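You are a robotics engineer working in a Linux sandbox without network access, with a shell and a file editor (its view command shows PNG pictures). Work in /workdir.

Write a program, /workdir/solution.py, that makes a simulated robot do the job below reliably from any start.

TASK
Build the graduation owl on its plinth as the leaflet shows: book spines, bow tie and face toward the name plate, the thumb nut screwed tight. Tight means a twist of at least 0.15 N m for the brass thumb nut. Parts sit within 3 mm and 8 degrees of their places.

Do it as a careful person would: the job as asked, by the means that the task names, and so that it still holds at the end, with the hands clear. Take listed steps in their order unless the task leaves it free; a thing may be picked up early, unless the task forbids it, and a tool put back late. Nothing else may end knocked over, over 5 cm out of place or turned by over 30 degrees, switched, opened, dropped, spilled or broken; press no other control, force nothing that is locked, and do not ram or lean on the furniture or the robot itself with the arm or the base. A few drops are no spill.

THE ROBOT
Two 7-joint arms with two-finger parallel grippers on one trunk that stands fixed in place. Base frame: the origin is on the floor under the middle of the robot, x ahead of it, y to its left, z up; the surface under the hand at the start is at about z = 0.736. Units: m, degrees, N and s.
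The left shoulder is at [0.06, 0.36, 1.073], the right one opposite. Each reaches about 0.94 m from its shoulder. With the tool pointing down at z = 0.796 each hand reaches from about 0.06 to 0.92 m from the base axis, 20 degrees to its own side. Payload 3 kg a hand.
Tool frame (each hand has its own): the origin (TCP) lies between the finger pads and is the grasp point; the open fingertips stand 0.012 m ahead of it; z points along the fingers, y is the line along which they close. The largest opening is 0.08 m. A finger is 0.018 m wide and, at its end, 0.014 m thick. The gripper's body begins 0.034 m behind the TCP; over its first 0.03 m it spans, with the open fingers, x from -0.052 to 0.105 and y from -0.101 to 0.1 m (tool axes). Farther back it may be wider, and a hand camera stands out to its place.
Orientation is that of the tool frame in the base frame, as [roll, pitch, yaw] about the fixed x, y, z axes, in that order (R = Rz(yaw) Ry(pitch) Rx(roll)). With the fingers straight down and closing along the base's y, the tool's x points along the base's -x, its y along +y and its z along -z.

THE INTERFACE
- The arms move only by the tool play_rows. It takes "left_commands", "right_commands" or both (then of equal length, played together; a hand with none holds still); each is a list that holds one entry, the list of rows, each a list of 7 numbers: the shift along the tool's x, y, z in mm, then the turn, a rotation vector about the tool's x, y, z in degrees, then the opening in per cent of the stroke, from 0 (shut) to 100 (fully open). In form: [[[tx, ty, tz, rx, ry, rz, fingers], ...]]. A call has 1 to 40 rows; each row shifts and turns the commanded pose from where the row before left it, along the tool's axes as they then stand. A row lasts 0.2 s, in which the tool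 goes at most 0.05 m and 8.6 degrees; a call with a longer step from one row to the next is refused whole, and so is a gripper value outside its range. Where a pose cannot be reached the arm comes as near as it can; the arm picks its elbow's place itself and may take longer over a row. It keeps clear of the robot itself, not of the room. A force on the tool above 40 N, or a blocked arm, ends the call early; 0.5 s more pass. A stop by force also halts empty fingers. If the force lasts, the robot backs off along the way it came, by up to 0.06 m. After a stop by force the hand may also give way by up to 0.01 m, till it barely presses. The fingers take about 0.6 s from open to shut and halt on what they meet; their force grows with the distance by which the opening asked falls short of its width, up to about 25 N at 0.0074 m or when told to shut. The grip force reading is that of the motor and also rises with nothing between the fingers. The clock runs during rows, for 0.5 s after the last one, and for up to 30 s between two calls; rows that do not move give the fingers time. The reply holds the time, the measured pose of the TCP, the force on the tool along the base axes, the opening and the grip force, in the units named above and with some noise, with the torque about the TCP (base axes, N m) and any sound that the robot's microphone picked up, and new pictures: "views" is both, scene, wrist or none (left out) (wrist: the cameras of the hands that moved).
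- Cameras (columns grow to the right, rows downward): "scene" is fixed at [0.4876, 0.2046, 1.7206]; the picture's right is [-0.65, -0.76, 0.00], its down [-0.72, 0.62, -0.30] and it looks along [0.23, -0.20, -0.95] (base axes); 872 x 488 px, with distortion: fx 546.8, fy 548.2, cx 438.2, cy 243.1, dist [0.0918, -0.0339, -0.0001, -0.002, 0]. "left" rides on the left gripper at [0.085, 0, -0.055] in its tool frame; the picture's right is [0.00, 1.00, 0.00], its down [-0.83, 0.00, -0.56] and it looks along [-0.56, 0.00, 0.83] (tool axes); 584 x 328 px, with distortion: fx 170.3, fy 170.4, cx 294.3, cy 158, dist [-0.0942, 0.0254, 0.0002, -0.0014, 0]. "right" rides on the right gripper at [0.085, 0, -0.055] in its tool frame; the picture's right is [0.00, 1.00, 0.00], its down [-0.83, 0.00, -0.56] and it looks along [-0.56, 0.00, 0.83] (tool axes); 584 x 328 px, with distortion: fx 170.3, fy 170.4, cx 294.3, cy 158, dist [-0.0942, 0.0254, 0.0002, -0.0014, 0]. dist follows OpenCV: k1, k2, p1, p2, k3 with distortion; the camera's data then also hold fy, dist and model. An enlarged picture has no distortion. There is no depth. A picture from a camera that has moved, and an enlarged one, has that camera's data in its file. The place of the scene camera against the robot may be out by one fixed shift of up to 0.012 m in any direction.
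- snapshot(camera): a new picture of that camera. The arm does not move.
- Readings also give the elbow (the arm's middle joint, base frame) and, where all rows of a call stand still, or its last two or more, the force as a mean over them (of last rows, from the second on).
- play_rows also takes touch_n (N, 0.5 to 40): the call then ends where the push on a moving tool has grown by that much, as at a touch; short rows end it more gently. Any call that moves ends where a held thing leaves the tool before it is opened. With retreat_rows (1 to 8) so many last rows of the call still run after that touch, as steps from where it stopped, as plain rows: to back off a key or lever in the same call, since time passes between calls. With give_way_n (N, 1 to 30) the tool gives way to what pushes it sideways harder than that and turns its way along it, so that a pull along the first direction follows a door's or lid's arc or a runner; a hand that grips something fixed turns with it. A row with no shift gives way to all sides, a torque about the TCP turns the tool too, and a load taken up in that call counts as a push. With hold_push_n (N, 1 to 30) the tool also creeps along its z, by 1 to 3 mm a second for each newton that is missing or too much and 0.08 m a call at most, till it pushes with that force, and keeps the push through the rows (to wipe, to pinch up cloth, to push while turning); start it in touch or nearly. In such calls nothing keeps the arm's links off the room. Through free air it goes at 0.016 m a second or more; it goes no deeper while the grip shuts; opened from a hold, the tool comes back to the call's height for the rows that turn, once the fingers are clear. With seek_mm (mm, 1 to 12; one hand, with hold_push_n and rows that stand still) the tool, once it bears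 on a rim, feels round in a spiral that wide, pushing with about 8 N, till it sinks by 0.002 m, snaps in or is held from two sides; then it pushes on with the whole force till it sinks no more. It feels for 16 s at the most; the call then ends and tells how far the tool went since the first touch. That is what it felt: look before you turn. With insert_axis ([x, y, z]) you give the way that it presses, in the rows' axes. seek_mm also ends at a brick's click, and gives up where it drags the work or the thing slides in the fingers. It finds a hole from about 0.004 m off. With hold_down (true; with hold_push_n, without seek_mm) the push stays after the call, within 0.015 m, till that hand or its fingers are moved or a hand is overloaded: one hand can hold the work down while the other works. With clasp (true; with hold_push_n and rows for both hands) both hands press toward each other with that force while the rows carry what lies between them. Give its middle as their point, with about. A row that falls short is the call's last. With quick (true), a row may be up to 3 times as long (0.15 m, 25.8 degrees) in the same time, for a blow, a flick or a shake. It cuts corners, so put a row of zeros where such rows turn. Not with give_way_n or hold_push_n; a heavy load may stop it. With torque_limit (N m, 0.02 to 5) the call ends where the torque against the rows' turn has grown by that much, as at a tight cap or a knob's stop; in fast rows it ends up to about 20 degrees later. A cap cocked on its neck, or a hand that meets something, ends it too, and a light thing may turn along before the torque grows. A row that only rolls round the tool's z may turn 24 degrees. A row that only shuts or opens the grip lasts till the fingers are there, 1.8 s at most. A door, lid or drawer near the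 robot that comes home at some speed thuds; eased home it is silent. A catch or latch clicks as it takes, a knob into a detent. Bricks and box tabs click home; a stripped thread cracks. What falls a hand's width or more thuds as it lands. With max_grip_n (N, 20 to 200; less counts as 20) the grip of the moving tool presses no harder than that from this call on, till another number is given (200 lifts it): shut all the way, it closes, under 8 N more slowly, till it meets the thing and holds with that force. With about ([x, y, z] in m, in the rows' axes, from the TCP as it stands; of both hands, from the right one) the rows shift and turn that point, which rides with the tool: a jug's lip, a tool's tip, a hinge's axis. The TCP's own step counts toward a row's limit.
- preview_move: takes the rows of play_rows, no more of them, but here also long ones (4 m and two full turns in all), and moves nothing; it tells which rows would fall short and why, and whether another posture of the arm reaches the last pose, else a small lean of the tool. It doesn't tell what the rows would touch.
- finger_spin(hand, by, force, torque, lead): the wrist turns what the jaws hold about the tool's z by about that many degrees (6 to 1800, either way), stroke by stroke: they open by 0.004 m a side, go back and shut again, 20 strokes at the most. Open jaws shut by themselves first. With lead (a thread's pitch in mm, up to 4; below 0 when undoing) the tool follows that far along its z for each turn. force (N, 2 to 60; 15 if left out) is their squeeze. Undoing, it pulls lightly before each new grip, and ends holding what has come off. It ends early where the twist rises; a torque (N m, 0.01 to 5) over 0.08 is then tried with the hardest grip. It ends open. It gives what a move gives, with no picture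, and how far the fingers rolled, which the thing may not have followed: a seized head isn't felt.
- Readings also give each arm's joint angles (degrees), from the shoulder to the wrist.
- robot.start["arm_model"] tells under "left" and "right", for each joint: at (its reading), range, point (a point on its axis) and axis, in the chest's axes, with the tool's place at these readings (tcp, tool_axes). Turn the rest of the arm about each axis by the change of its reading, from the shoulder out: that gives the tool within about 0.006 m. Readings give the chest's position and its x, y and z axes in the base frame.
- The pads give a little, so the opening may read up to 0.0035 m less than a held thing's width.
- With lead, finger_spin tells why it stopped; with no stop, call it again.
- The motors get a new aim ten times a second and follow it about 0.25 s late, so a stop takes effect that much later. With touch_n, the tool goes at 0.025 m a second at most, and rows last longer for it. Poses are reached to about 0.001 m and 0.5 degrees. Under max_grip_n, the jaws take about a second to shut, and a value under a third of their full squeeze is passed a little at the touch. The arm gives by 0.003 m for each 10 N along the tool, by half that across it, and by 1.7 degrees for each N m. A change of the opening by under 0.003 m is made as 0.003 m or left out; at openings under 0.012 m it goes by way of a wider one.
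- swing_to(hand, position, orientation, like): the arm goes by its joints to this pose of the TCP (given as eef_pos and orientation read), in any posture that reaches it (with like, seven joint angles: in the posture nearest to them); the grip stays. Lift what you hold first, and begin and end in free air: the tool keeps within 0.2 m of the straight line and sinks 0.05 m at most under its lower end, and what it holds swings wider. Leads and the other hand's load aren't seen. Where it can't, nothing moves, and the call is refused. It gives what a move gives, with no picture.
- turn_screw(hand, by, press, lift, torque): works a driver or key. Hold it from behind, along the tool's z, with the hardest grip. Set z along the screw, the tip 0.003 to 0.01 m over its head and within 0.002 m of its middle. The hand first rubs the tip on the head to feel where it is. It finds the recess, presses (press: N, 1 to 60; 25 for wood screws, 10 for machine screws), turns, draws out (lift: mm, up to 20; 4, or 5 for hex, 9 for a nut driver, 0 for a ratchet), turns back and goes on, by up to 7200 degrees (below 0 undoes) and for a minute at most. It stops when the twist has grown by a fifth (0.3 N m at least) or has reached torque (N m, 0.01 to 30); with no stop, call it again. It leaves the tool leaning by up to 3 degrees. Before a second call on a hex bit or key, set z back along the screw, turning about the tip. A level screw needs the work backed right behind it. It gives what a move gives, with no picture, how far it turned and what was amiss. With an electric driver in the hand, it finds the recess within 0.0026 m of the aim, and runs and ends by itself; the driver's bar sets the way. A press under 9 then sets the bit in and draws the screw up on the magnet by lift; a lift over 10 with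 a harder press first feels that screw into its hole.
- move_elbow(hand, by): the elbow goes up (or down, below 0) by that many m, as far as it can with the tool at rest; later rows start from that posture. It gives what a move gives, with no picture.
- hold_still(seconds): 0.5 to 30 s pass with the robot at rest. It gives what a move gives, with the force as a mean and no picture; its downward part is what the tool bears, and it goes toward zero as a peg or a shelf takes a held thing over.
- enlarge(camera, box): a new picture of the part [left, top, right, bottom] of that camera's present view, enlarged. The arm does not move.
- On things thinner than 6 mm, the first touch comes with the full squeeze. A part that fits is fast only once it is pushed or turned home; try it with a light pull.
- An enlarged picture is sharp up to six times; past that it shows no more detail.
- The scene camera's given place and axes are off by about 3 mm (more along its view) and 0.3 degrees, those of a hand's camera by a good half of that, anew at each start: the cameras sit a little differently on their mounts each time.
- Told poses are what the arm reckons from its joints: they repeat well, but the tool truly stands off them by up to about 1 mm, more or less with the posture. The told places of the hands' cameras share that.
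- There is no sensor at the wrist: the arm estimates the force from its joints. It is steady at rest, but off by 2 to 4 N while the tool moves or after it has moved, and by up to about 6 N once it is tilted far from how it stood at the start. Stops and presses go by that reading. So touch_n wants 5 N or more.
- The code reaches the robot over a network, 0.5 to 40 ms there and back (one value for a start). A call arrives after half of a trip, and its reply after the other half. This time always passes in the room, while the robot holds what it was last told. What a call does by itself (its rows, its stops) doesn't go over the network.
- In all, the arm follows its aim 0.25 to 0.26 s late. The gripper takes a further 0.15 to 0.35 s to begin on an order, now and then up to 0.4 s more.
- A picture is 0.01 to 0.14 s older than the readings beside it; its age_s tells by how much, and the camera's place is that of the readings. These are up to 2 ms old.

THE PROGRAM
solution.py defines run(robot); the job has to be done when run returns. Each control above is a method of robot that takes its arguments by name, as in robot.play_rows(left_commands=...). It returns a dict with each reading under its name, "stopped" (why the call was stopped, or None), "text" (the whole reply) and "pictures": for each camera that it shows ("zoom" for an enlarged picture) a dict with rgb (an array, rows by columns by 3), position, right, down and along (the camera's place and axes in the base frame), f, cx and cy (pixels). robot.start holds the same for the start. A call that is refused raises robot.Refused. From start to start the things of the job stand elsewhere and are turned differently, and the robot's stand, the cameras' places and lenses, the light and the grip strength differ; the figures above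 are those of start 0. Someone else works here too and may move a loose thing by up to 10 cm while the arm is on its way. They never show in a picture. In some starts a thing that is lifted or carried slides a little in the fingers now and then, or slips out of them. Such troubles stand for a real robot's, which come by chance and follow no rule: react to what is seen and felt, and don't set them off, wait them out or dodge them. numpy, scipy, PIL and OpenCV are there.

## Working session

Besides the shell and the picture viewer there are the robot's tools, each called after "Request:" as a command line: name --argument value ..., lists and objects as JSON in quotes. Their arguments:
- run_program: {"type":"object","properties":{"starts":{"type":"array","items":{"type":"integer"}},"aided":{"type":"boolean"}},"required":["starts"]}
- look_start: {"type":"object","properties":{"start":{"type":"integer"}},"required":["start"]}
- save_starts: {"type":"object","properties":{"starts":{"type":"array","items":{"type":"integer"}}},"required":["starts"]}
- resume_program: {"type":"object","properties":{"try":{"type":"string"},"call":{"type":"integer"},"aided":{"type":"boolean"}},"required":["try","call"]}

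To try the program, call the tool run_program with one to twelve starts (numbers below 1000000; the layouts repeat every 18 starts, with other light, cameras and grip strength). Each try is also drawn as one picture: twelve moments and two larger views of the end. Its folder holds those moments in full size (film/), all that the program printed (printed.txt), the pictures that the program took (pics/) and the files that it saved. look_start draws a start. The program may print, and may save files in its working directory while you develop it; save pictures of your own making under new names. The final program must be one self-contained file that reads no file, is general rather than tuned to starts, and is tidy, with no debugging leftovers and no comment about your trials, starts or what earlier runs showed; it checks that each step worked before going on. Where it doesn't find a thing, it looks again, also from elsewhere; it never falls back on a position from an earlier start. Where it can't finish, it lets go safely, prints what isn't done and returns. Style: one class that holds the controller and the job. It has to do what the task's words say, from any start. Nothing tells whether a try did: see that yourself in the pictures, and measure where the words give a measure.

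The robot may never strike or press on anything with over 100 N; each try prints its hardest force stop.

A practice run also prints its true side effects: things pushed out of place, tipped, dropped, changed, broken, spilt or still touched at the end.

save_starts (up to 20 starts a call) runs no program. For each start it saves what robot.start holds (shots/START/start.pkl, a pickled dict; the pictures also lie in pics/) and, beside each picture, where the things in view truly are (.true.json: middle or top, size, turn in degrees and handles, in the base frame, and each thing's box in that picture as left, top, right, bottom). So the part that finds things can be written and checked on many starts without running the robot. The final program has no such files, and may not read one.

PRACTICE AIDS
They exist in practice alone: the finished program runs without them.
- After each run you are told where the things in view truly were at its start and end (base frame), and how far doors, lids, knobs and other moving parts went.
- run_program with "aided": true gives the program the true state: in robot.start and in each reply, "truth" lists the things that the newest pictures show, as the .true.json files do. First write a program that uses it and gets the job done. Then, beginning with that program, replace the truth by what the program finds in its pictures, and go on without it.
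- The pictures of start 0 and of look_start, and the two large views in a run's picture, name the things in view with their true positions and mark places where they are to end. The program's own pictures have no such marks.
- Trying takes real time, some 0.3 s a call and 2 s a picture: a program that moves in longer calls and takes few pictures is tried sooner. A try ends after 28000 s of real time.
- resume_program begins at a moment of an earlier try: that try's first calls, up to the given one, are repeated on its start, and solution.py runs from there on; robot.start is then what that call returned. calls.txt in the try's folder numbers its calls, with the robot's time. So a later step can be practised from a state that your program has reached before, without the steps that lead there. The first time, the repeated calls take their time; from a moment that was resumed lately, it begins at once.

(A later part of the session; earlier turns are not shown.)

```bash
cd /workdir && ls && wc -l src/*.py && cat build.sh && cat src/a_geom.py
```

```text
__pycache__
build.sh
dev.py
lib.py
owl.py
pics
runs
shots
solution.py
src
start0
tmp
   323 src/a_geom.py
    80 src/b_view.py
   175 src/c_see.py
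   155 src/d_find.py
   257 src/e_plan.py
   938 src/f_job.py
  1928 total
cd /workdir && cat src/[a-z]_*.py > owl.py
"""Builds the graduation owl on its plinth.

Every thing is a union of painted convex solids. The hand cameras find the things by
their colours and measure them by their edges; a planner picks grips, with regrips where
they are needed; each part is measured in the hand, set down and checked in its place.
Poses are 4 x 4 matrices in metres; shapes are written in millimetres, angles in degrees.
"""
import itertools
from collections import Counter
from contextlib import suppress
from functools import lru_cache
from types import SimpleNamespace as Record

import cv2
import numpy as np
from numpy.linalg import inv, norm
from scipy import ndimage
from scipy.spatial import ConvexHull
from scipy.spatial.transform import Rotation

MM = 1e-3
X, Y, Z = np.eye(3)
HANDS = ("left", "right")
POST, SLOT = 197, 17  # height of the post; a wing's slot from the body's middle
TAB, BRIDGE = -15.5, 43.6  # a wing's tab from its plate; height of the underside of its bridge

# Hue and its spread, least and most saturation, least and most brightness (the table's is 1).
COLOURS = {
    "red": (1, 9, 0.28, 1, 0.1, 9), "green": (136, 18, 0.16, 0.8, 0.1, 9),
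    "blue": (213, 8, 0.28, 0.9, 0.1, 9), "pages": (40, 14, 0.12, 0.33, 0.15, 9),
    "indigo": (233, 10, 0.21, 0.6, 0.08, 9), "belly": (229, 14, 0.1, 0.24, 0.4, 9),
    "orange": (31, 7, 0.5, 0.9, 0.2, 9), "eye": (27, 16, 0.1, 0.5, 0.05, 9),
    "tan": (26, 6, 0.24, 0.55, 0.2, 9), "white": (40, 999, 0, 0.13, 0.6, 9),
    "black": (0, 999, 0, 0.22, 0.14, 0.7), "brass": (40, 8, 0.5, 1, 0.08, 9),
    "yellow": (43, 10, 0.48, 1, 0.2, 9), "brown": (20, 8, 0.17, 0.58, 0.12, 0.95),
    "plate": (41, 7, 0.35, 0.9, 0.12, 9), "wood": (31, 6, 0.28, 0.66, 0.3, 9),
    "pad": (0, 999, 0, 0.3, 0, 0.45), "steel": (0, 999, 0, 0.15, 0.45, 9),
    "table": (0, 999, 0, 0.1, 0.5, 9), "hole": (0, 1, 9, 9, 9, 9), "any": (0, 1, 9, 9, 9, 9),
}
PAINT = {name: number for number, name in enumerate(COLOURS)}
PALETTE = np.array(list(COLOURS.values()), np.float32)
GLARE = PALETTE * np.float32([1, 1.4, 0.5, 1, 0.5, 1.6])  # the same, allowing for sheen and shade close up
GLARE[PAINT["black"], 5] = 9  # a sheen on black may be as bright as the table in the hand's shadow


# ---------------------------------------------------------------- poses

def shift(x=0.0, y=0.0, z=0.0):
    pose = np.eye(4)
    pose[:3, 3] = x, y, z
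    return pose


def at(x=0.0, y=0.0, z=0.0):
    """A shift in millimetres."""
    return shift(x * MM, y * MM, z * MM)


def turn(axis, degrees=1.0):
    pose = np.eye(4)
    pose[:3, :3] = cv2.Rodrigues(np.radians(degrees) * np.asarray(axis, float))[0]
    return pose


def rotvec(pose):
    return Rotation.from_matrix(pose[..., :3, :3]).as_rotvec(degrees=True)


def gap(a, b):
    """Distance and angle between two poses."""
    cosine = ((a[..., :3, :3] * b[..., :3, :3]).sum((-1, -2)) - 1) / 2
    return (norm(a[..., :3, 3] - b[..., :3, 3], axis=-1),
            np.degrees(np.arccos(np.clip(cosine, -1, 1))))


def near(a, b, distance, degrees):
    way, angle = gap(a, b)
    return (way < distance) & (angle < degrees)


def blend(a, b, share):
    pose = a @ turn(rotvec(inv(a) @ b), share)
    pose[:3, 3] += share * (b[:3, 3] - a[:3, 3])
    return pose


def placed(pose, points):
    return points @ np.swapaxes(pose[..., :3, :3], -1, -2) + pose[..., None, :3, 3]


def unit(vectors):
    return vectors / np.sqrt(dot(vectors, vectors) + 1e-24)[..., None]


def dot(a, b):
    return np.einsum("...i,...i", a, b)


def cross(a, b, ahead=np.array([1, 2, 0])):
    return (a * b.take(ahead, -1) - a.take(ahead, -1) * b).take(ahead, -1)


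def level(pose):
    """The nearest upright pose."""
    return shift(*pose[:3, 3]) @ turn(Z, np.degrees(np.arctan2(pose[1, 0], pose[0, 0])))


# ---------------------------------------------------------------- shapes

def box(x, y, z):
    """Corners of a box; each side is a half width or a (low, high) pair."""
    return np.array(list(itertools.product(*[s if np.ndim(s) else (-s, s) for s in (x, y, z)])), float)


def lathe(profile, sides=24):
    """Points of a solid of revolution about z, from (radius, height) pairs."""
    angles = np.arange(sides) * 2 * np.pi / sides
    return np.array([(r * np.cos(a), r * np.sin(a), z) for r, z in profile for a in angles])


def solid(paint, points, pitch=1.5):
    """A convex solid: its planes, points all over its skin and, every pitch (0: none), a point on
    its edges with the edge's direction and the normals of the faces that meet there."""
    points = np.asarray(points, float) * MM
    hull = ConvexHull(points)
    faces, rim = hull.equations, []
    for face, (corners, neighbours) in enumerate(zip(hull.simplices, hull.neighbors)):
        for k, other in enumerate(neighbours):
            if pitch and other > face and faces[face, :3] @ faces[other, :3] < 0.9999:
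                a, b = points[np.delete(corners, k)]
                count = int(round(norm(b - a) / (pitch * MM)))
                rim += [(a + (b - a) * (i + 0.5) / count, unit(b - a), faces[face, :3], faces[other, :3])
                        for i in range(count)]
    skin, spacing = [], np.clip(np.ptp(points, axis=0).max() / 25, 2.5 * MM, 7 * MM)
    for corners in points[hull.simplices]:
        count = int(norm(corners - np.roll(corners, 1, 0), axis=1).max() / spacing) + 1
        i, j = np.tril_indices(count + 1)
        skin.append(np.c_[count - i, i - j, j] @ corners / count)
    planes = faces[np.unique(faces.round(5) + 0.0, axis=0, return_index=True)[1]]
    return Record(paint=PAINT[paint], corners=points[hull.vertices], planes=planes,
                  rim=np.reshape(rim, (-1, 4, 3)), skin=np.vstack(skin), volume=hull.volume)


def shape(*solids):
    corners = np.vstack([s.corners for s in solids])
    middle = (corners.min(0) + corners.max(0)) / 2
    return Record(solids=solids, corners=corners[ConvexHull(corners).vertices], middle=middle,
                  radius=norm(corners - middle, axis=1).max(),
                  planes=np.vstack([s.planes for s in solids]).astype(np.float32),
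                  ends=np.cumsum([0] + [len(s.planes) for s in solids]),
                  rim=np.vstack([s.rim for s in solids]), skin=np.vstack([s.skin for s in solids]))


def joined(things):
    """One shape made of (shape, pose) pairs."""
    return shape(*[solid(list(PAINT)[piece.paint], placed(pose, piece.corners) / MM, 3 * bool(len(piece.rim)))
                   for form, pose in things for piece in form.solids])


def bore(height):
    """The square hole for the post, drawn as a plug."""
    return solid("hole", box(5.33, 5.33, (-0.05, height + 0.05)), 0.7)


def book_shape(paint, x, y):
    return shape(solid(paint, box(x, y, (14, 16))), solid(paint, box(x, y, (0, 2)), 4),
                 solid(paint, box(x, (-y, 2.7 - y), (2, 14))),
                 solid("pages", box(x - 1.5, (2.7 - y, y - 1.5), (2, 14)), 0), bore(16))


def body_shape():
    profile = [(20.5, 0), (24.9, 7), (26.8, 16), (27.5, 26), (26.3, 40), (23.1, 52)]
    radii, heights = np.transpose(profile)
    x, z = (lathe([(1, 0), (0.7, 0), (0.35, 0)], 16)[:, :2] * (18.8, 21.6) + (0, 26)).T
    belly = np.c_[x, -np.sqrt((np.interp(z, heights, radii) + 0.7) ** 2 - x ** 2), z]
    return shape(solid("indigo", lathe(profile, 32), 2), solid("belly", belly, 4), bore(52),
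                 *[solid("orange", box(4.5, (-27, -18), (0, 5)) + 8.5 * side * X, 0) for side in (1, -1)],
                 *[solid("hole", box(1.8, 5.3, (50, 52.05)) + SLOT * side * X, 0.7) for side in (1, -1)])


def head_shape():
    profile = [(19, 0), (25.2, 6), (27.4, 14), (27.5, 24), (26, 33), (20.1, 40)]
    eye = lathe([(11.5, -21), (11.5, -28.3)], 16)[:, [0, 2, 1]] + 22 * Z
    return shape(solid("indigo", lathe(profile, 32), 2), bore(40),
                 *[solid("eye", placed(turn(Z, 24 * side), eye), 3) for side in (1, -1)],
                 solid("orange", [(-4, -26, 15), (4, -26, 15), (0, -26, 8), (0, -34, 12)], 0))


def wing_shape():
    half = np.array([(2.1, 0.2), (11.9, 10.4), (17.9, 29.4), (13.5, 44.6), (10.5, 46.5)])
    outline = np.vstack([half, half * (-1, 1)])
    bevel = (outline - (0, 23)) * (0.953, 0.964) + (0, 23)
    plate = [(side * x, y, z) for side in (1, -1) for x, edge in ((2.6, outline), (3.4, bevel)) for y, z in edge]
    tab = np.vstack([box(1.5, 5, (32.6, BRIDGE)), box(0.9, 4.4, (29.5, 29.5))]) + TAB * X
    return shape(solid("tan", plate, 1), solid("tan", box((TAB - 1.5, -3.4), 5, (BRIDGE, 46.3)), 0.7),
                 solid("tan", tab, 0.7))


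def collar_shape():
    loop = np.vstack([box((2.9, 2.9), (-27.5, -23.7), (3.9, 8.1)), box((14, 14), (-27.5, -23.7), (0, 12))])
    return shape(solid("red", box(2.9, (-28.4, -13.3), (3.4, 8.6))), bore(12),
                 solid("white", lathe([(13.6, 0), (13.6, 12)], 32)),
                 *[solid("red", loop * (side, 1, 1)) for side in (1, -1)])


def board_shape():
    return shape(solid("black", box(27.9, 27.9, (12, 16))), solid("black", lathe([(18.5, 0), (18.5, 12)]), 3),
                 bore(16))


def tassel_shape():
    return shape(solid("brass", lathe([(10.4, 0), (10.4, 6)]), 1),
                 solid("any", lathe([(3.5, -0.05), (3.5, 6.05)], 16), 1),
                 solid("yellow", lathe([(2, 10), (2, 43)], 12)[:, [2, 1, 0]] + 3 * Z),
                 solid("yellow", lathe([(3, -5), (5.1, 3), (1.5, 5.5)], 12) + 46.5 * X, 3),
                 solid("yellow", lathe([(5.1, -26), (5.5, -9), (3, -5)], 12) + 46.5 * X, 3))


def plinth_shape():
    return shape(solid("brown", box(54.7, 42.1, (0, 14)), 3), solid("plate", box(30, (-43, -42), (1.5, 12)), 0),
                 solid("any", box(5, 5, (14, 176)), 3),
                 solid("any", np.vstack([box(5, 5, (176, 176)), box(2.8, 2.8, (180, 180))]), 1),
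                 solid("brass", lathe([(2.95, 180), (2.95, 195.6), (2, POST)], 16), 0.7))


def stand_shape():
    towers = [np.array((SLOT * side, -30, 0)) for side in (1, -1)]
    return shape(solid("wood", box(37.3, 64.6, (0, 8.5)), 3), solid("wood", box(22.5, (-41.8, -18.2), (8.5, 40)), 3),
                 solid("wood", lathe([(8.9, 8.5), (8.9, 46)], 16) + (-20, 35, 0), 3),
                 *[solid("wood", box(5.95, 9.4, (40, 58)) + tower, 1) for tower in towers],
                 *[solid("any", box(2.9, 6.3, (57, 58.05)) + tower, 1) for tower in towers])


def leaflet_shape():
    return shape(solid("any", np.vstack([box(210, (0, 2), (0, 0)), box(210, (143, 145), (262, 262))]), 0))


@lru_cache(None)
def hand_shape(opening):
    """The gripper with its camera in the tool's axes, for an opening in millimetres."""
    y = opening / 2
    pad = box(9.5, (y, y + 14.5), (-6.5, 12))
    finger = np.vstack([box(10.5, (y + 8, y + 16), (-6, -6)), box(10.5, (y + 12, y + 26), (-34, -22))])
    pieces = [piece * (1, side, 1) for piece in (pad, finger) for side in (1, -1)] + [
        np.vstack([box(18, 102, (-34, -34)), box(29, 106, (-111, -100))]), box((-52, -28), 17, (-82, -46)),
        [(x, s, -z) for x, z in ((75, 63), (96, 51.5), (111, 70), (91, 83)) for s in (-14, 14)],
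        np.vstack([box((25, 25), 6, (-104, -91)), box((80, 80), 6, (-82, -71))]),
        lathe([(46, -111), (46, -250)], 12), box(22, (-95, -40), (-150, -112))]
    return shape(*[solid("any", piece, 0) for piece in pieces])


@lru_cache(None)
def fingers_shape(opening):
    """As much of the gripper as its own camera sees."""
    return shape(*hand_shape(opening).solids[:5])


def pad_shape(opening):
    """The faces of the two fingertips that the hand's camera sees, by which it is calibrated."""
    y = opening / 2
    form = shape(*[solid(paint, box((0, 9.8), (y + a, y + b), (-6.4, 9.1)) * (1, side, 1), 0.5)
                   for side in (1, -1) for paint, a, b in (("pad", 0, 9.3), ("steel", 9.3, 14.2))])
    x, across, z = form.rim[:, 0].T / MM
    form.rim = form.rim[(x > 9.7) & (abs(across) > y + 2) & (z > -5)]
    return form


def resting_poses(form):
    """The ways in which a shape can lie on a table at height zero, the upright one first."""
    matter = [s for s in form.solids if s.paint < PAINT["hole"]]
    centre = np.average([s.corners.mean(0) for s in matter], 0, [s.volume for s in matter])
    faces = ConvexHull(form.corners).equations
    height = -(faces @ np.r_[centre, 1])
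    feet = centre + faces[:, :3] * height[:, None]
    stable = (feet @ faces[:, :3].T + faces[:, 3]).max(1) < 1e-6
    downs = [-Z]
    for down in faces[stable][np.argsort(height[stable]), :3]:
        if max(np.dot(downs, down)) < 0.9:
            downs.append(down)
    poses = [turn(unit(cross(down, -Z) + 1e-6 * Y), np.degrees(np.arccos(-down[2]))) for down in downs]
    return [shift(z=-placed(pose, form.corners)[:, 2].min()) @ pose for pose in poses]


def cast(things, origin, rays):
    """Casts rays at (shape, pose) pairs: how far each gets, in its own length, and the paint
    (-1: nothing) and the normal that it meets."""
    reach = np.full(len(rays), np.inf)
    paint, normal = np.full(len(rays), -1), np.zeros((len(rays), 3))
    for form, pose in things:
        start, ways = (origin - pose[:3, 3]) @ pose[:3, :3], rays @ pose[:3, :3]
        along = unit(ways) @ (form.middle - start)
        close = np.flatnonzero(norm(form.middle - start) ** 2 - along ** 2 < form.radius ** 2)
        if not len(close):
            continue
        slope = form.planes[:, :3] @ ways[close].T.astype(np.float32) + np.float32(1e-12)
        meet = -(form.planes @ np.r_[start, 1]).astype(np.float32)[:, None] / slope
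        enter, leave = np.where(slope < 0, meet, 0), np.where(slope < 0, np.inf, meet)
        for piece, a, b in zip(form.solids, form.ends, form.ends[1:]):
            first = enter[a:b].max(0)
            hit = np.flatnonzero((first > 0) & (first < leave[a:b].min(0)) & (first < reach[close]))
            reach[close[hit]], paint[close[hit]] = first[hit], piece.paint
            normal[close[hit]] = piece.planes[enter[a:b, hit].argmax(0), :3] @ pose[:3, :3].T
    return reach, paint, normal


SHAPES = {
    "leaflet": leaflet_shape(), "plinth": plinth_shape(), "stand": stand_shape(),
    "red book": book_shape("red", 42, 27.9), "green book": book_shape("green", 38, 26.9),
    "blue book": book_shape("blue", 34, 25.9), "body": body_shape(), "head": head_shape(),
    "mortarboard": board_shape(), "tassel": tassel_shape(),
    "nut": shape(solid("brass", lathe([(12.45, 0), (12.45, 10.9), (8.95, 14.9)]), 1)),
    "collar": collar_shape(), "wing": wing_shape(),
}
SHAPES["second wing"] = SHAPES["wing"]
FIXTURES = ("leaflet", "plinth", "stand")
RESTS = {name: [np.eye(4)] if name in FIXTURES else resting_poses(form) for name, form in SHAPES.items()}
LOOK_ALIKE = {"plinth": 180, "red book": 180, "green book": 180, "blue book": 180, "body": 180, "head": 90}
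SYMMETRY = {"mortarboard": 90, "nut": 15}
PEG = at(-20, 35, 46)  # the tassel's place on the stand

CELL = 2.5 * MM
GRID = np.dstack(np.mgrid[0.35:1.15:CELL, -0.65:0.8:CELL])
FAINT, FOUND, SURE = 0.55, 0.75, 1.05  # grades of a fit
```

```bash
cd /workdir && cat src/b_view.py src/c_see.py
```

```text
# ---------------------------------------------------------------- pictures

def lens(picture, rays):
    """Pixels of a camera's whole, distorted picture for rays in the camera's axes."""
    x, y = rays[..., 0] / rays[..., 2], rays[..., 1] / rays[..., 2]
    k1, k2, p1, p2, k3 = picture.get("dist", np.zeros(5))
    r2 = x * x + y * y
    radial = 1 + r2 * (k1 + r2 * (k2 + r2 * k3))
    x, y = (x * radial + 2 * p1 * x * y + p2 * (r2 + 2 * x * x),
            y * radial + 2 * p2 * x * y + p1 * (r2 + 2 * y * y))
    return np.stack([picture["f"] * x + picture["cx"], picture.get("fy", picture["f"]) * y + picture["cy"]], -1)


def sample(image, pixels):
    """Values of an image at an array of pixel positions; zero outside of it."""
    grid = pixels.reshape(-1, pixels.shape[-2], 2).astype(np.float32)
    return cv2.remap(image, grid, None, cv2.INTER_LINEAR).reshape(pixels.shape[:-1] + image.shape[2:])


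def unclipped(rgb):
    """Gives back some of their red to warm colours that are overexposed."""
    red, green, blue = np.moveaxis(np.float32(rgb), -1, 0)
    clipped = (red > max(215, 0.93 * np.percentile(red, 99.9))) & (green > 1.07 * blue)
    return np.dstack([np.maximum(red, clipped * (green + 0.85 * (green - blue))), green, blue])


def panorama(whole, tiles=()):
    """A camera's whole picture without distortion, sharpened by enlarged tiles of it."""
    f = 360 if tiles else 170
    size, centre = (int(3.9 * f), int(1.75 * f)), np.array([1.95, 0.98]) * f
    v, u = np.mgrid[:size[1], :size[0]].astype(np.float32)
    rays = np.stack([u - centre[0], v - centre[1], np.full_like(u, f)], -1).astype(np.float32)
    plain = unclipped(sample(whole["rgb"], lens(whole, rays)))
    total, weight = plain * 1e-3, np.full(u.shape, 1e-3, np.float32)
    for tile in tiles:
        scale = f / tile["f"]
        warp = np.c_[np.eye(2) * scale, centre - scale * np.array([tile["cx"], tile["cy"]])]
        rgb = cv2.warpAffine(unclipped(tile["rgb"]), warp, size, borderMode=cv2.BORDER_REPLICATE)
        share = cv2.warpAffine(np.outer(*map(np.bartlett, tile["rgb"].shape[:2])).astype(np.float32), warp, size)
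        fair = (share[::4, ::4] > 0) & (rgb[::4, ::4].max(-1) < 245)
        if fair.any():
            gain = np.median((plain[::4, ::4][fair] + 1) / (rgb[::4, ::4][fair] + np.float32(1)), axis=0)
            total += rgb * (share[..., None] * gain)
            weight += share
    return dict(whole, rgb=total / weight[..., None], f=f, cx=centre[0], cy=centre[1])


def make_view(picture, offset=0.0, screens=(), tint=None, palette=PALETTE):
    """A picture without distortion, scaled so that the grey of the table is 1. offset corrects the
    camera's place, screens are (shape, pose) pairs in front of it, tint is its usual colour cast."""
    rgb = np.asarray(picture["rgb"], np.float32)
    some = cv2.blur(rgb, (3, 3))[::4, ::4].reshape(-1, 3) + 1
    chroma = np.log(some[:, ::2] / some[:, 1:2])
    usable = (some.min(1) > 45) & (some.max(1) < 250)
    windows = (0.25, 0.15, 0.1, 0.06, 0.06) if tint is None else (0.08, 0.06)
    tint, grey = np.array([-0.03, 0.03]) if tint is None else tint, 190
    for window in windows:
        plain = usable & (norm(chroma - tint, axis=1) < window)
        if plain.mean() > 0.03:
            tint, grey = np.median(chroma[plain], axis=0), np.median(some[plain, 1])
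    white = np.float32(grey * np.exp([tint[0], 0, tint[1]]))
    return Record(rgb=rgb / white, tint=tint, position=np.add(picture["position"], offset), f=picture["f"],
                  axes=np.array([picture[k] for k in ("right", "down", "along")]),
                  centre=np.array([picture["cx"], picture["cy"]]), size=np.array(rgb.shape[1::-1]),
                  screens=list(screens), palette=palette, maps={})


def project(view, points):
    local = (points - view.position) @ view.axes.T
    return local[..., :2] / np.maximum(local[..., 2:], 1e-3) * view.f + view.centre


def rays_at(view, pixels):
    return np.c_[(pixels - view.centre) / view.f, np.ones(len(pixels))] @ view.axes


def within(view, pixels, margin=1):
    return ((pixels > margin) & (pixels < view.size - 1 - margin)).all(-1)


def likeness(rgb, limits):
    """How well colours agree with a paint's limits, from 0 to 1."""
    hue, saturation, value = np.moveaxis(cv2.cvtColor(rgb, cv2.COLOR_RGB2HSV), -1, 0)
    middle, spread, pale, rich, dark, bright = np.moveaxis(limits, -1, 0)
    slack = np.minimum.reduce([1.2 - abs((hue - middle + 180) % 360 - 180) / spread,
                               (saturation - pale) / (0.01 + 0.25 * pale) + (pale == 0),
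                               (rich - saturation) / (0.03 + 0.12 * rich) + (rich == 1),
                               (value - dark) / (0.03 + 0.2 * dark), (bright - value) / (0.2 * bright)])
    return np.clip(0.5 + slack, 0, 1)


def painted(view, paint, pixels):
    """The likeness of a paint at some pixels of a view."""
    if paint not in view.maps:
        glint = 0.5 * (view.rgb[..., 1] > 1.25) if paint == PAINT["brass"] else 0
        view.maps[paint] = np.uint8(255 * np.maximum(likeness(view.rgb, view.palette[paint]), glint))
    return sample(view.maps[paint], pixels) / np.float32(255)


def unscreened(view, pixels):
    """1 for pixels at which a view shows the room, 0 where it shows nothing or the robot's own hand."""
    if "open" not in view.maps:
        mask = (view.rgb.max(-1) > 0).astype(np.uint8)
        for form, pose in view.screens:
            for piece in form.solids:
                outline = np.clip(project(view, placed(pose, piece.corners)), -1e4, 1e4)
                cv2.fillConvexPoly(mask, cv2.convexHull(outline.astype(np.int32)), 0)
        view.maps["open"] = cv2.erode(mask, np.ones((5, 5)))
    return np.float32(sample(view.maps["open"], pixels))


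# ---------------------------------------------------------------- finding and measuring

def colour_score(form, pose, view, moves=np.zeros((1, 3)), others=(), cells=26):
    """Compares a shape's paints with a view, at each of some small moves. Gives the area that
    agrees less the area that does not, for each move, and the area in sight."""
    middle = placed(pose, form.middle[None])
    depth = (middle[0] - view.position) @ view.axes[2]
    if depth < 0.03:
        return np.zeros(len(moves)), 0.0
    outline = np.clip(project(view, placed(pose, form.corners)), -0.2 * view.size, 1.2 * view.size)
    cell = max(np.sqrt(np.prod(np.ptp(outline, axis=0))) / cells, 0.7)
    low, high = outline.min(0) - 2.5 * cell, outline.max(0) + 3 * cell
    pixels = np.stack(np.meshgrid(*[np.arange(a, b, cell) for a, b in zip(low, high)]), -1)
    rays = rays_at(view, pixels.reshape(-1, 2))
    reach, paint, _ = cast([(form, pose)], view.position, rays)
    clear = cast(others, view.position, rays)[0] >= reach
    paint, clear = paint.reshape(pixels.shape[:2]), clear.reshape(pixels.shape[:2])
    around = ndimage.binary_dilation(paint >= 0, iterations=3) & ~ndimage.binary_dilation(paint >= 0)
    slides = (project(view, middle + moves) - project(view, middle))[:, None]
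    main, score, area = form.solids[0].paint, np.zeros(len(moves)), 0.0
    for colour in np.unique(paint):
        chosen = clear & (around if colour < 0 else paint == colour)
        if colour == PAINT["any"] or not chosen.any():
            continue
        spots = pixels[chosen] + slides
        seen = unscreened(view, spots)
        if colour < 0:
            score -= (seen * painted(view, main, spots)).sum(1) * (paint >= 0).sum() / around.sum()
            continue
        seen *= 0.3 if colour == PAINT["white"] else 1  # the table passes for white as well
        area += seen.sum(1).mean()
        if colour == PAINT["hole"]:
            score += 2 * (seen * (1 - 2 * painted(view, main, spots))).sum(1)
        else:
            score += (seen * (2 * painted(view, colour, spots) - 1)).sum(1)
    size = (cell / view.f) ** 2 * depth ** 3 / norm(middle[0] - view.position)
    return score * size, area * size


def agreement(form, pose, views, others=(), cells=26):
    """colour_score summed over views."""
    pairs = [colour_score(form, pose, view, others=others, cells=cells) for view in views]
    return sum(score[0] for score, _ in pairs), sum(area for _, area in pairs) + 1e-9


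def sweep(form, poses, views, span, others=()):
    """Slides each pose over the table to where the colours agree best; best first."""
    steps = np.linspace(-span, span, 11)
    moves = np.array([(x, y, 0) for x in steps for y in steps])
    found, areas = [], []
    for pose in poses:
        pairs = [colour_score(form, pose, view, moves, others, 18) for view in views]
        score = sum(s for s, _ in pairs)
        areas.append(sum(a for _, a in pairs))
        found.append((score.max(), shift(*moves[score.argmax()]) @ pose))
    return sorted(((s / (np.mean(areas) + 1e-9), p) for s, p in found), key=lambda pair: -pair[0])


def visible_edges(form, pose, view, others, most=350):
    """Points on those edges of a shape that a view should show, their normals in the picture
    and the paints on their two sides."""
    points = placed(pose, form.rim[:, 0])
    along, first, second = (form.rim[:, k] @ pose[:3, :3].T for k in (1, 2, 3))
    rays = unit(points - view.position)
    a, b = dot(first, rays), dot(second, rays)
    shown = (a * b < 0) | ((dot(first, second) < 0.8) & (np.maximum(a, b) < -0.05))
    keep = np.flatnonzero(shown & within(view, project(view, points), 4))
    keep = keep[::len(keep) // most + 1]
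    points, along = points[keep], along[keep]
    pixels = project(view, points)
    across = unit(project(view, points + along * MM) - pixels)[:, ::-1] * (1, -1)
    depth = (points - view.position) @ view.axes[2]
    aside = across * (view.f * MM / depth)[:, None]
    rays = rays_at(view, np.vstack([pixels - 0.25 * aside, pixels + 0.25 * aside, pixels]))
    reach, paint, normal = (np.split(v, 3) for v in cast([(form, pose)], view.position, rays))
    rays = rays_at(view, np.vstack([pixels - 1.2 * aside, pixels + 1.2 * aside]))
    front, behind = (np.split(v, 2) for v in cast([*others, *view.screens], view.position, rays)[:2])
    step = abs(np.minimum(reach[0], 9) - np.minimum(reach[1], 9)) > 2.5 * MM
    keep = ((reach[2] > depth - 0.4 * MM) & (np.minimum(*front) > depth - 4 * MM)
            & ((paint[0] != paint[1]) | (dot(normal[0], normal[1]) < 0.9) | step))
    wooden = (np.array(paint[:2]) < 0) & (np.array(behind) == PAINT["wood"])  # much like a wing in colour
    return points[keep], across[keep], *np.where(wooden, behind, paint[:2])[:, keep]


def edge_marks(form, pose, view, others, reach):
    """Looks across each visible edge for steps in the picture. Gives, a row for each point:
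    how the point moves with the pose, where the steps lie (both in pixels), how well each
    step suits the edge, the pixels to a metre and the error to expect in pixels."""
    points, across, before, after = visible_edges(form, pose, view, others)
    if len(points) < 6:
        return None
    local = (points - view.position) @ view.axes.T
    scale, pixels = view.f / local[:, 2], project(view, points)
    half = int(min(reach * np.median(scale), 60)) + 7
    line = pixels[:, None] + np.arange(-half, half + 1)[:, None] * across[:, None]
    sideways = across[:, None, ::-1] * (1, -1)
    rgb = sum(sample(view.rgb, line + k * sideways) for k in (-1.5, 0, 1.5)) / 3
    smooth = ndimage.gaussian_filter1d(rgb, 1.0, axis=1)
    slope = ndimage.gaussian_filter1d(rgb, 1.0, axis=1, order=1)
    steep, contrast = norm(slope, axis=-1), norm(slope / (smooth + 0.15), axis=-1)
    known = [((p >= 0) & (p < PAINT["hole"]))[:, None] for p in (before, after)]
    first, second = (likeness(rgb, view.palette[paint, None]) for paint in (before, after))
    suits = ((0.25 + 0.75 * np.where(known[0], first, 1 - second)[:, :-6])
             * (0.25 + 0.75 * np.where(known[1], second, 1 - first)[:, 6:]))
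    darkening = slope[:, 3:-3].sum(-1) < 0
    for paint, like, darker in ((before, first[:, :-6], ~darkening), (after, second[:, 6:], darkening)):
        suits = np.maximum(suits, (paint == PAINT["black"])[:, None] * like * darker)
    left, mid, right = steep[:, 2:-4], steep[:, 3:-3], steep[:, 4:-2]
    crisp = contrast[:, 3:-3] ** 2 / (contrast[:, 3:-3] ** 2 + 0.05 ** 2)
    worth = suits * crisp * (mid > left) * (mid >= right) * within(view, line[:, 3:-3], 3)
    where = np.arange(3 - half, half - 2) + np.clip((right - left) / (4 * mid - 2 * left - 2 * right + 1e-9), -1, 1)
    best = np.argsort(-worth, axis=1)[:, :4]
    push = scale[:, None] * np.c_[across, -dot(across, local[:, :2]) / local[:, 2]] @ view.axes
    lever = cross(points - placed(pose, form.middle[None]), push)
    noise = np.sqrt(0.8 ** 2 + (0.002 * view.f) ** 2 + (0.2 * MM * scale) ** 2)
    return np.c_[push, lever], np.take_along_axis(where, best, 1), np.take_along_axis(worth, best, 1), scale, noise


def fit(form, pose, views, slack, others=(), reach=4 * MM, frame=np.eye(4)):
    """Moves a shape till its edges lie on those of the views. slack is how far it is expected to
    be off: along (mm) and about (degrees) the frame's axes. Gives the pose and the share of
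    the edges that were found."""
    start, share, axes = pose, 0.0, np.kron(np.eye(2), frame[:3, :3])
    stiffness = axes / np.r_[np.multiply(slack[:3], MM), np.radians(slack[3:])] ** 2 @ axes.T
    for reach in (reach, max(reach / 2.5, 1.2 * MM), 0.8 * MM):
        marks = [m for m in (edge_marks(form, pose, view, others, reach) for view in views) if m]
        if not marks:
            return pose, 0.0
        rates, where, worth, scale, noise = (np.concatenate(column) for column in zip(*marks))
        middle = placed(pose, form.middle[None])[0]
        off = np.r_[middle - placed(start, form.middle[None])[0], np.radians(rotvec(pose @ inv(start)))]
        step = np.zeros(6)
        for width in np.geomspace(0.6 * reach, 0.1 * MM, 10):
            blur = np.hypot(noise, width * scale)
            odds = worth * np.exp(-0.5 * ((where - (rates @ step)[:, None]) / blur[:, None]) ** 2)
            total = odds.sum(1) + 1e-9
            weight = total / (total + 0.3) / (blur * noise) * min(1, 40 * len(marks) / len(scale))
            step = np.linalg.solve(rates.T * weight @ rates + stiffness,
                                   rates.T @ (weight * dot(odds, where) / total) - stiffness @ off)
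        pose = shift(*(middle + step[:3])) @ turn(np.degrees(step[3:])) @ shift(*-middle) @ pose
        share = odds.max(1).mean()
    return pose, share
```

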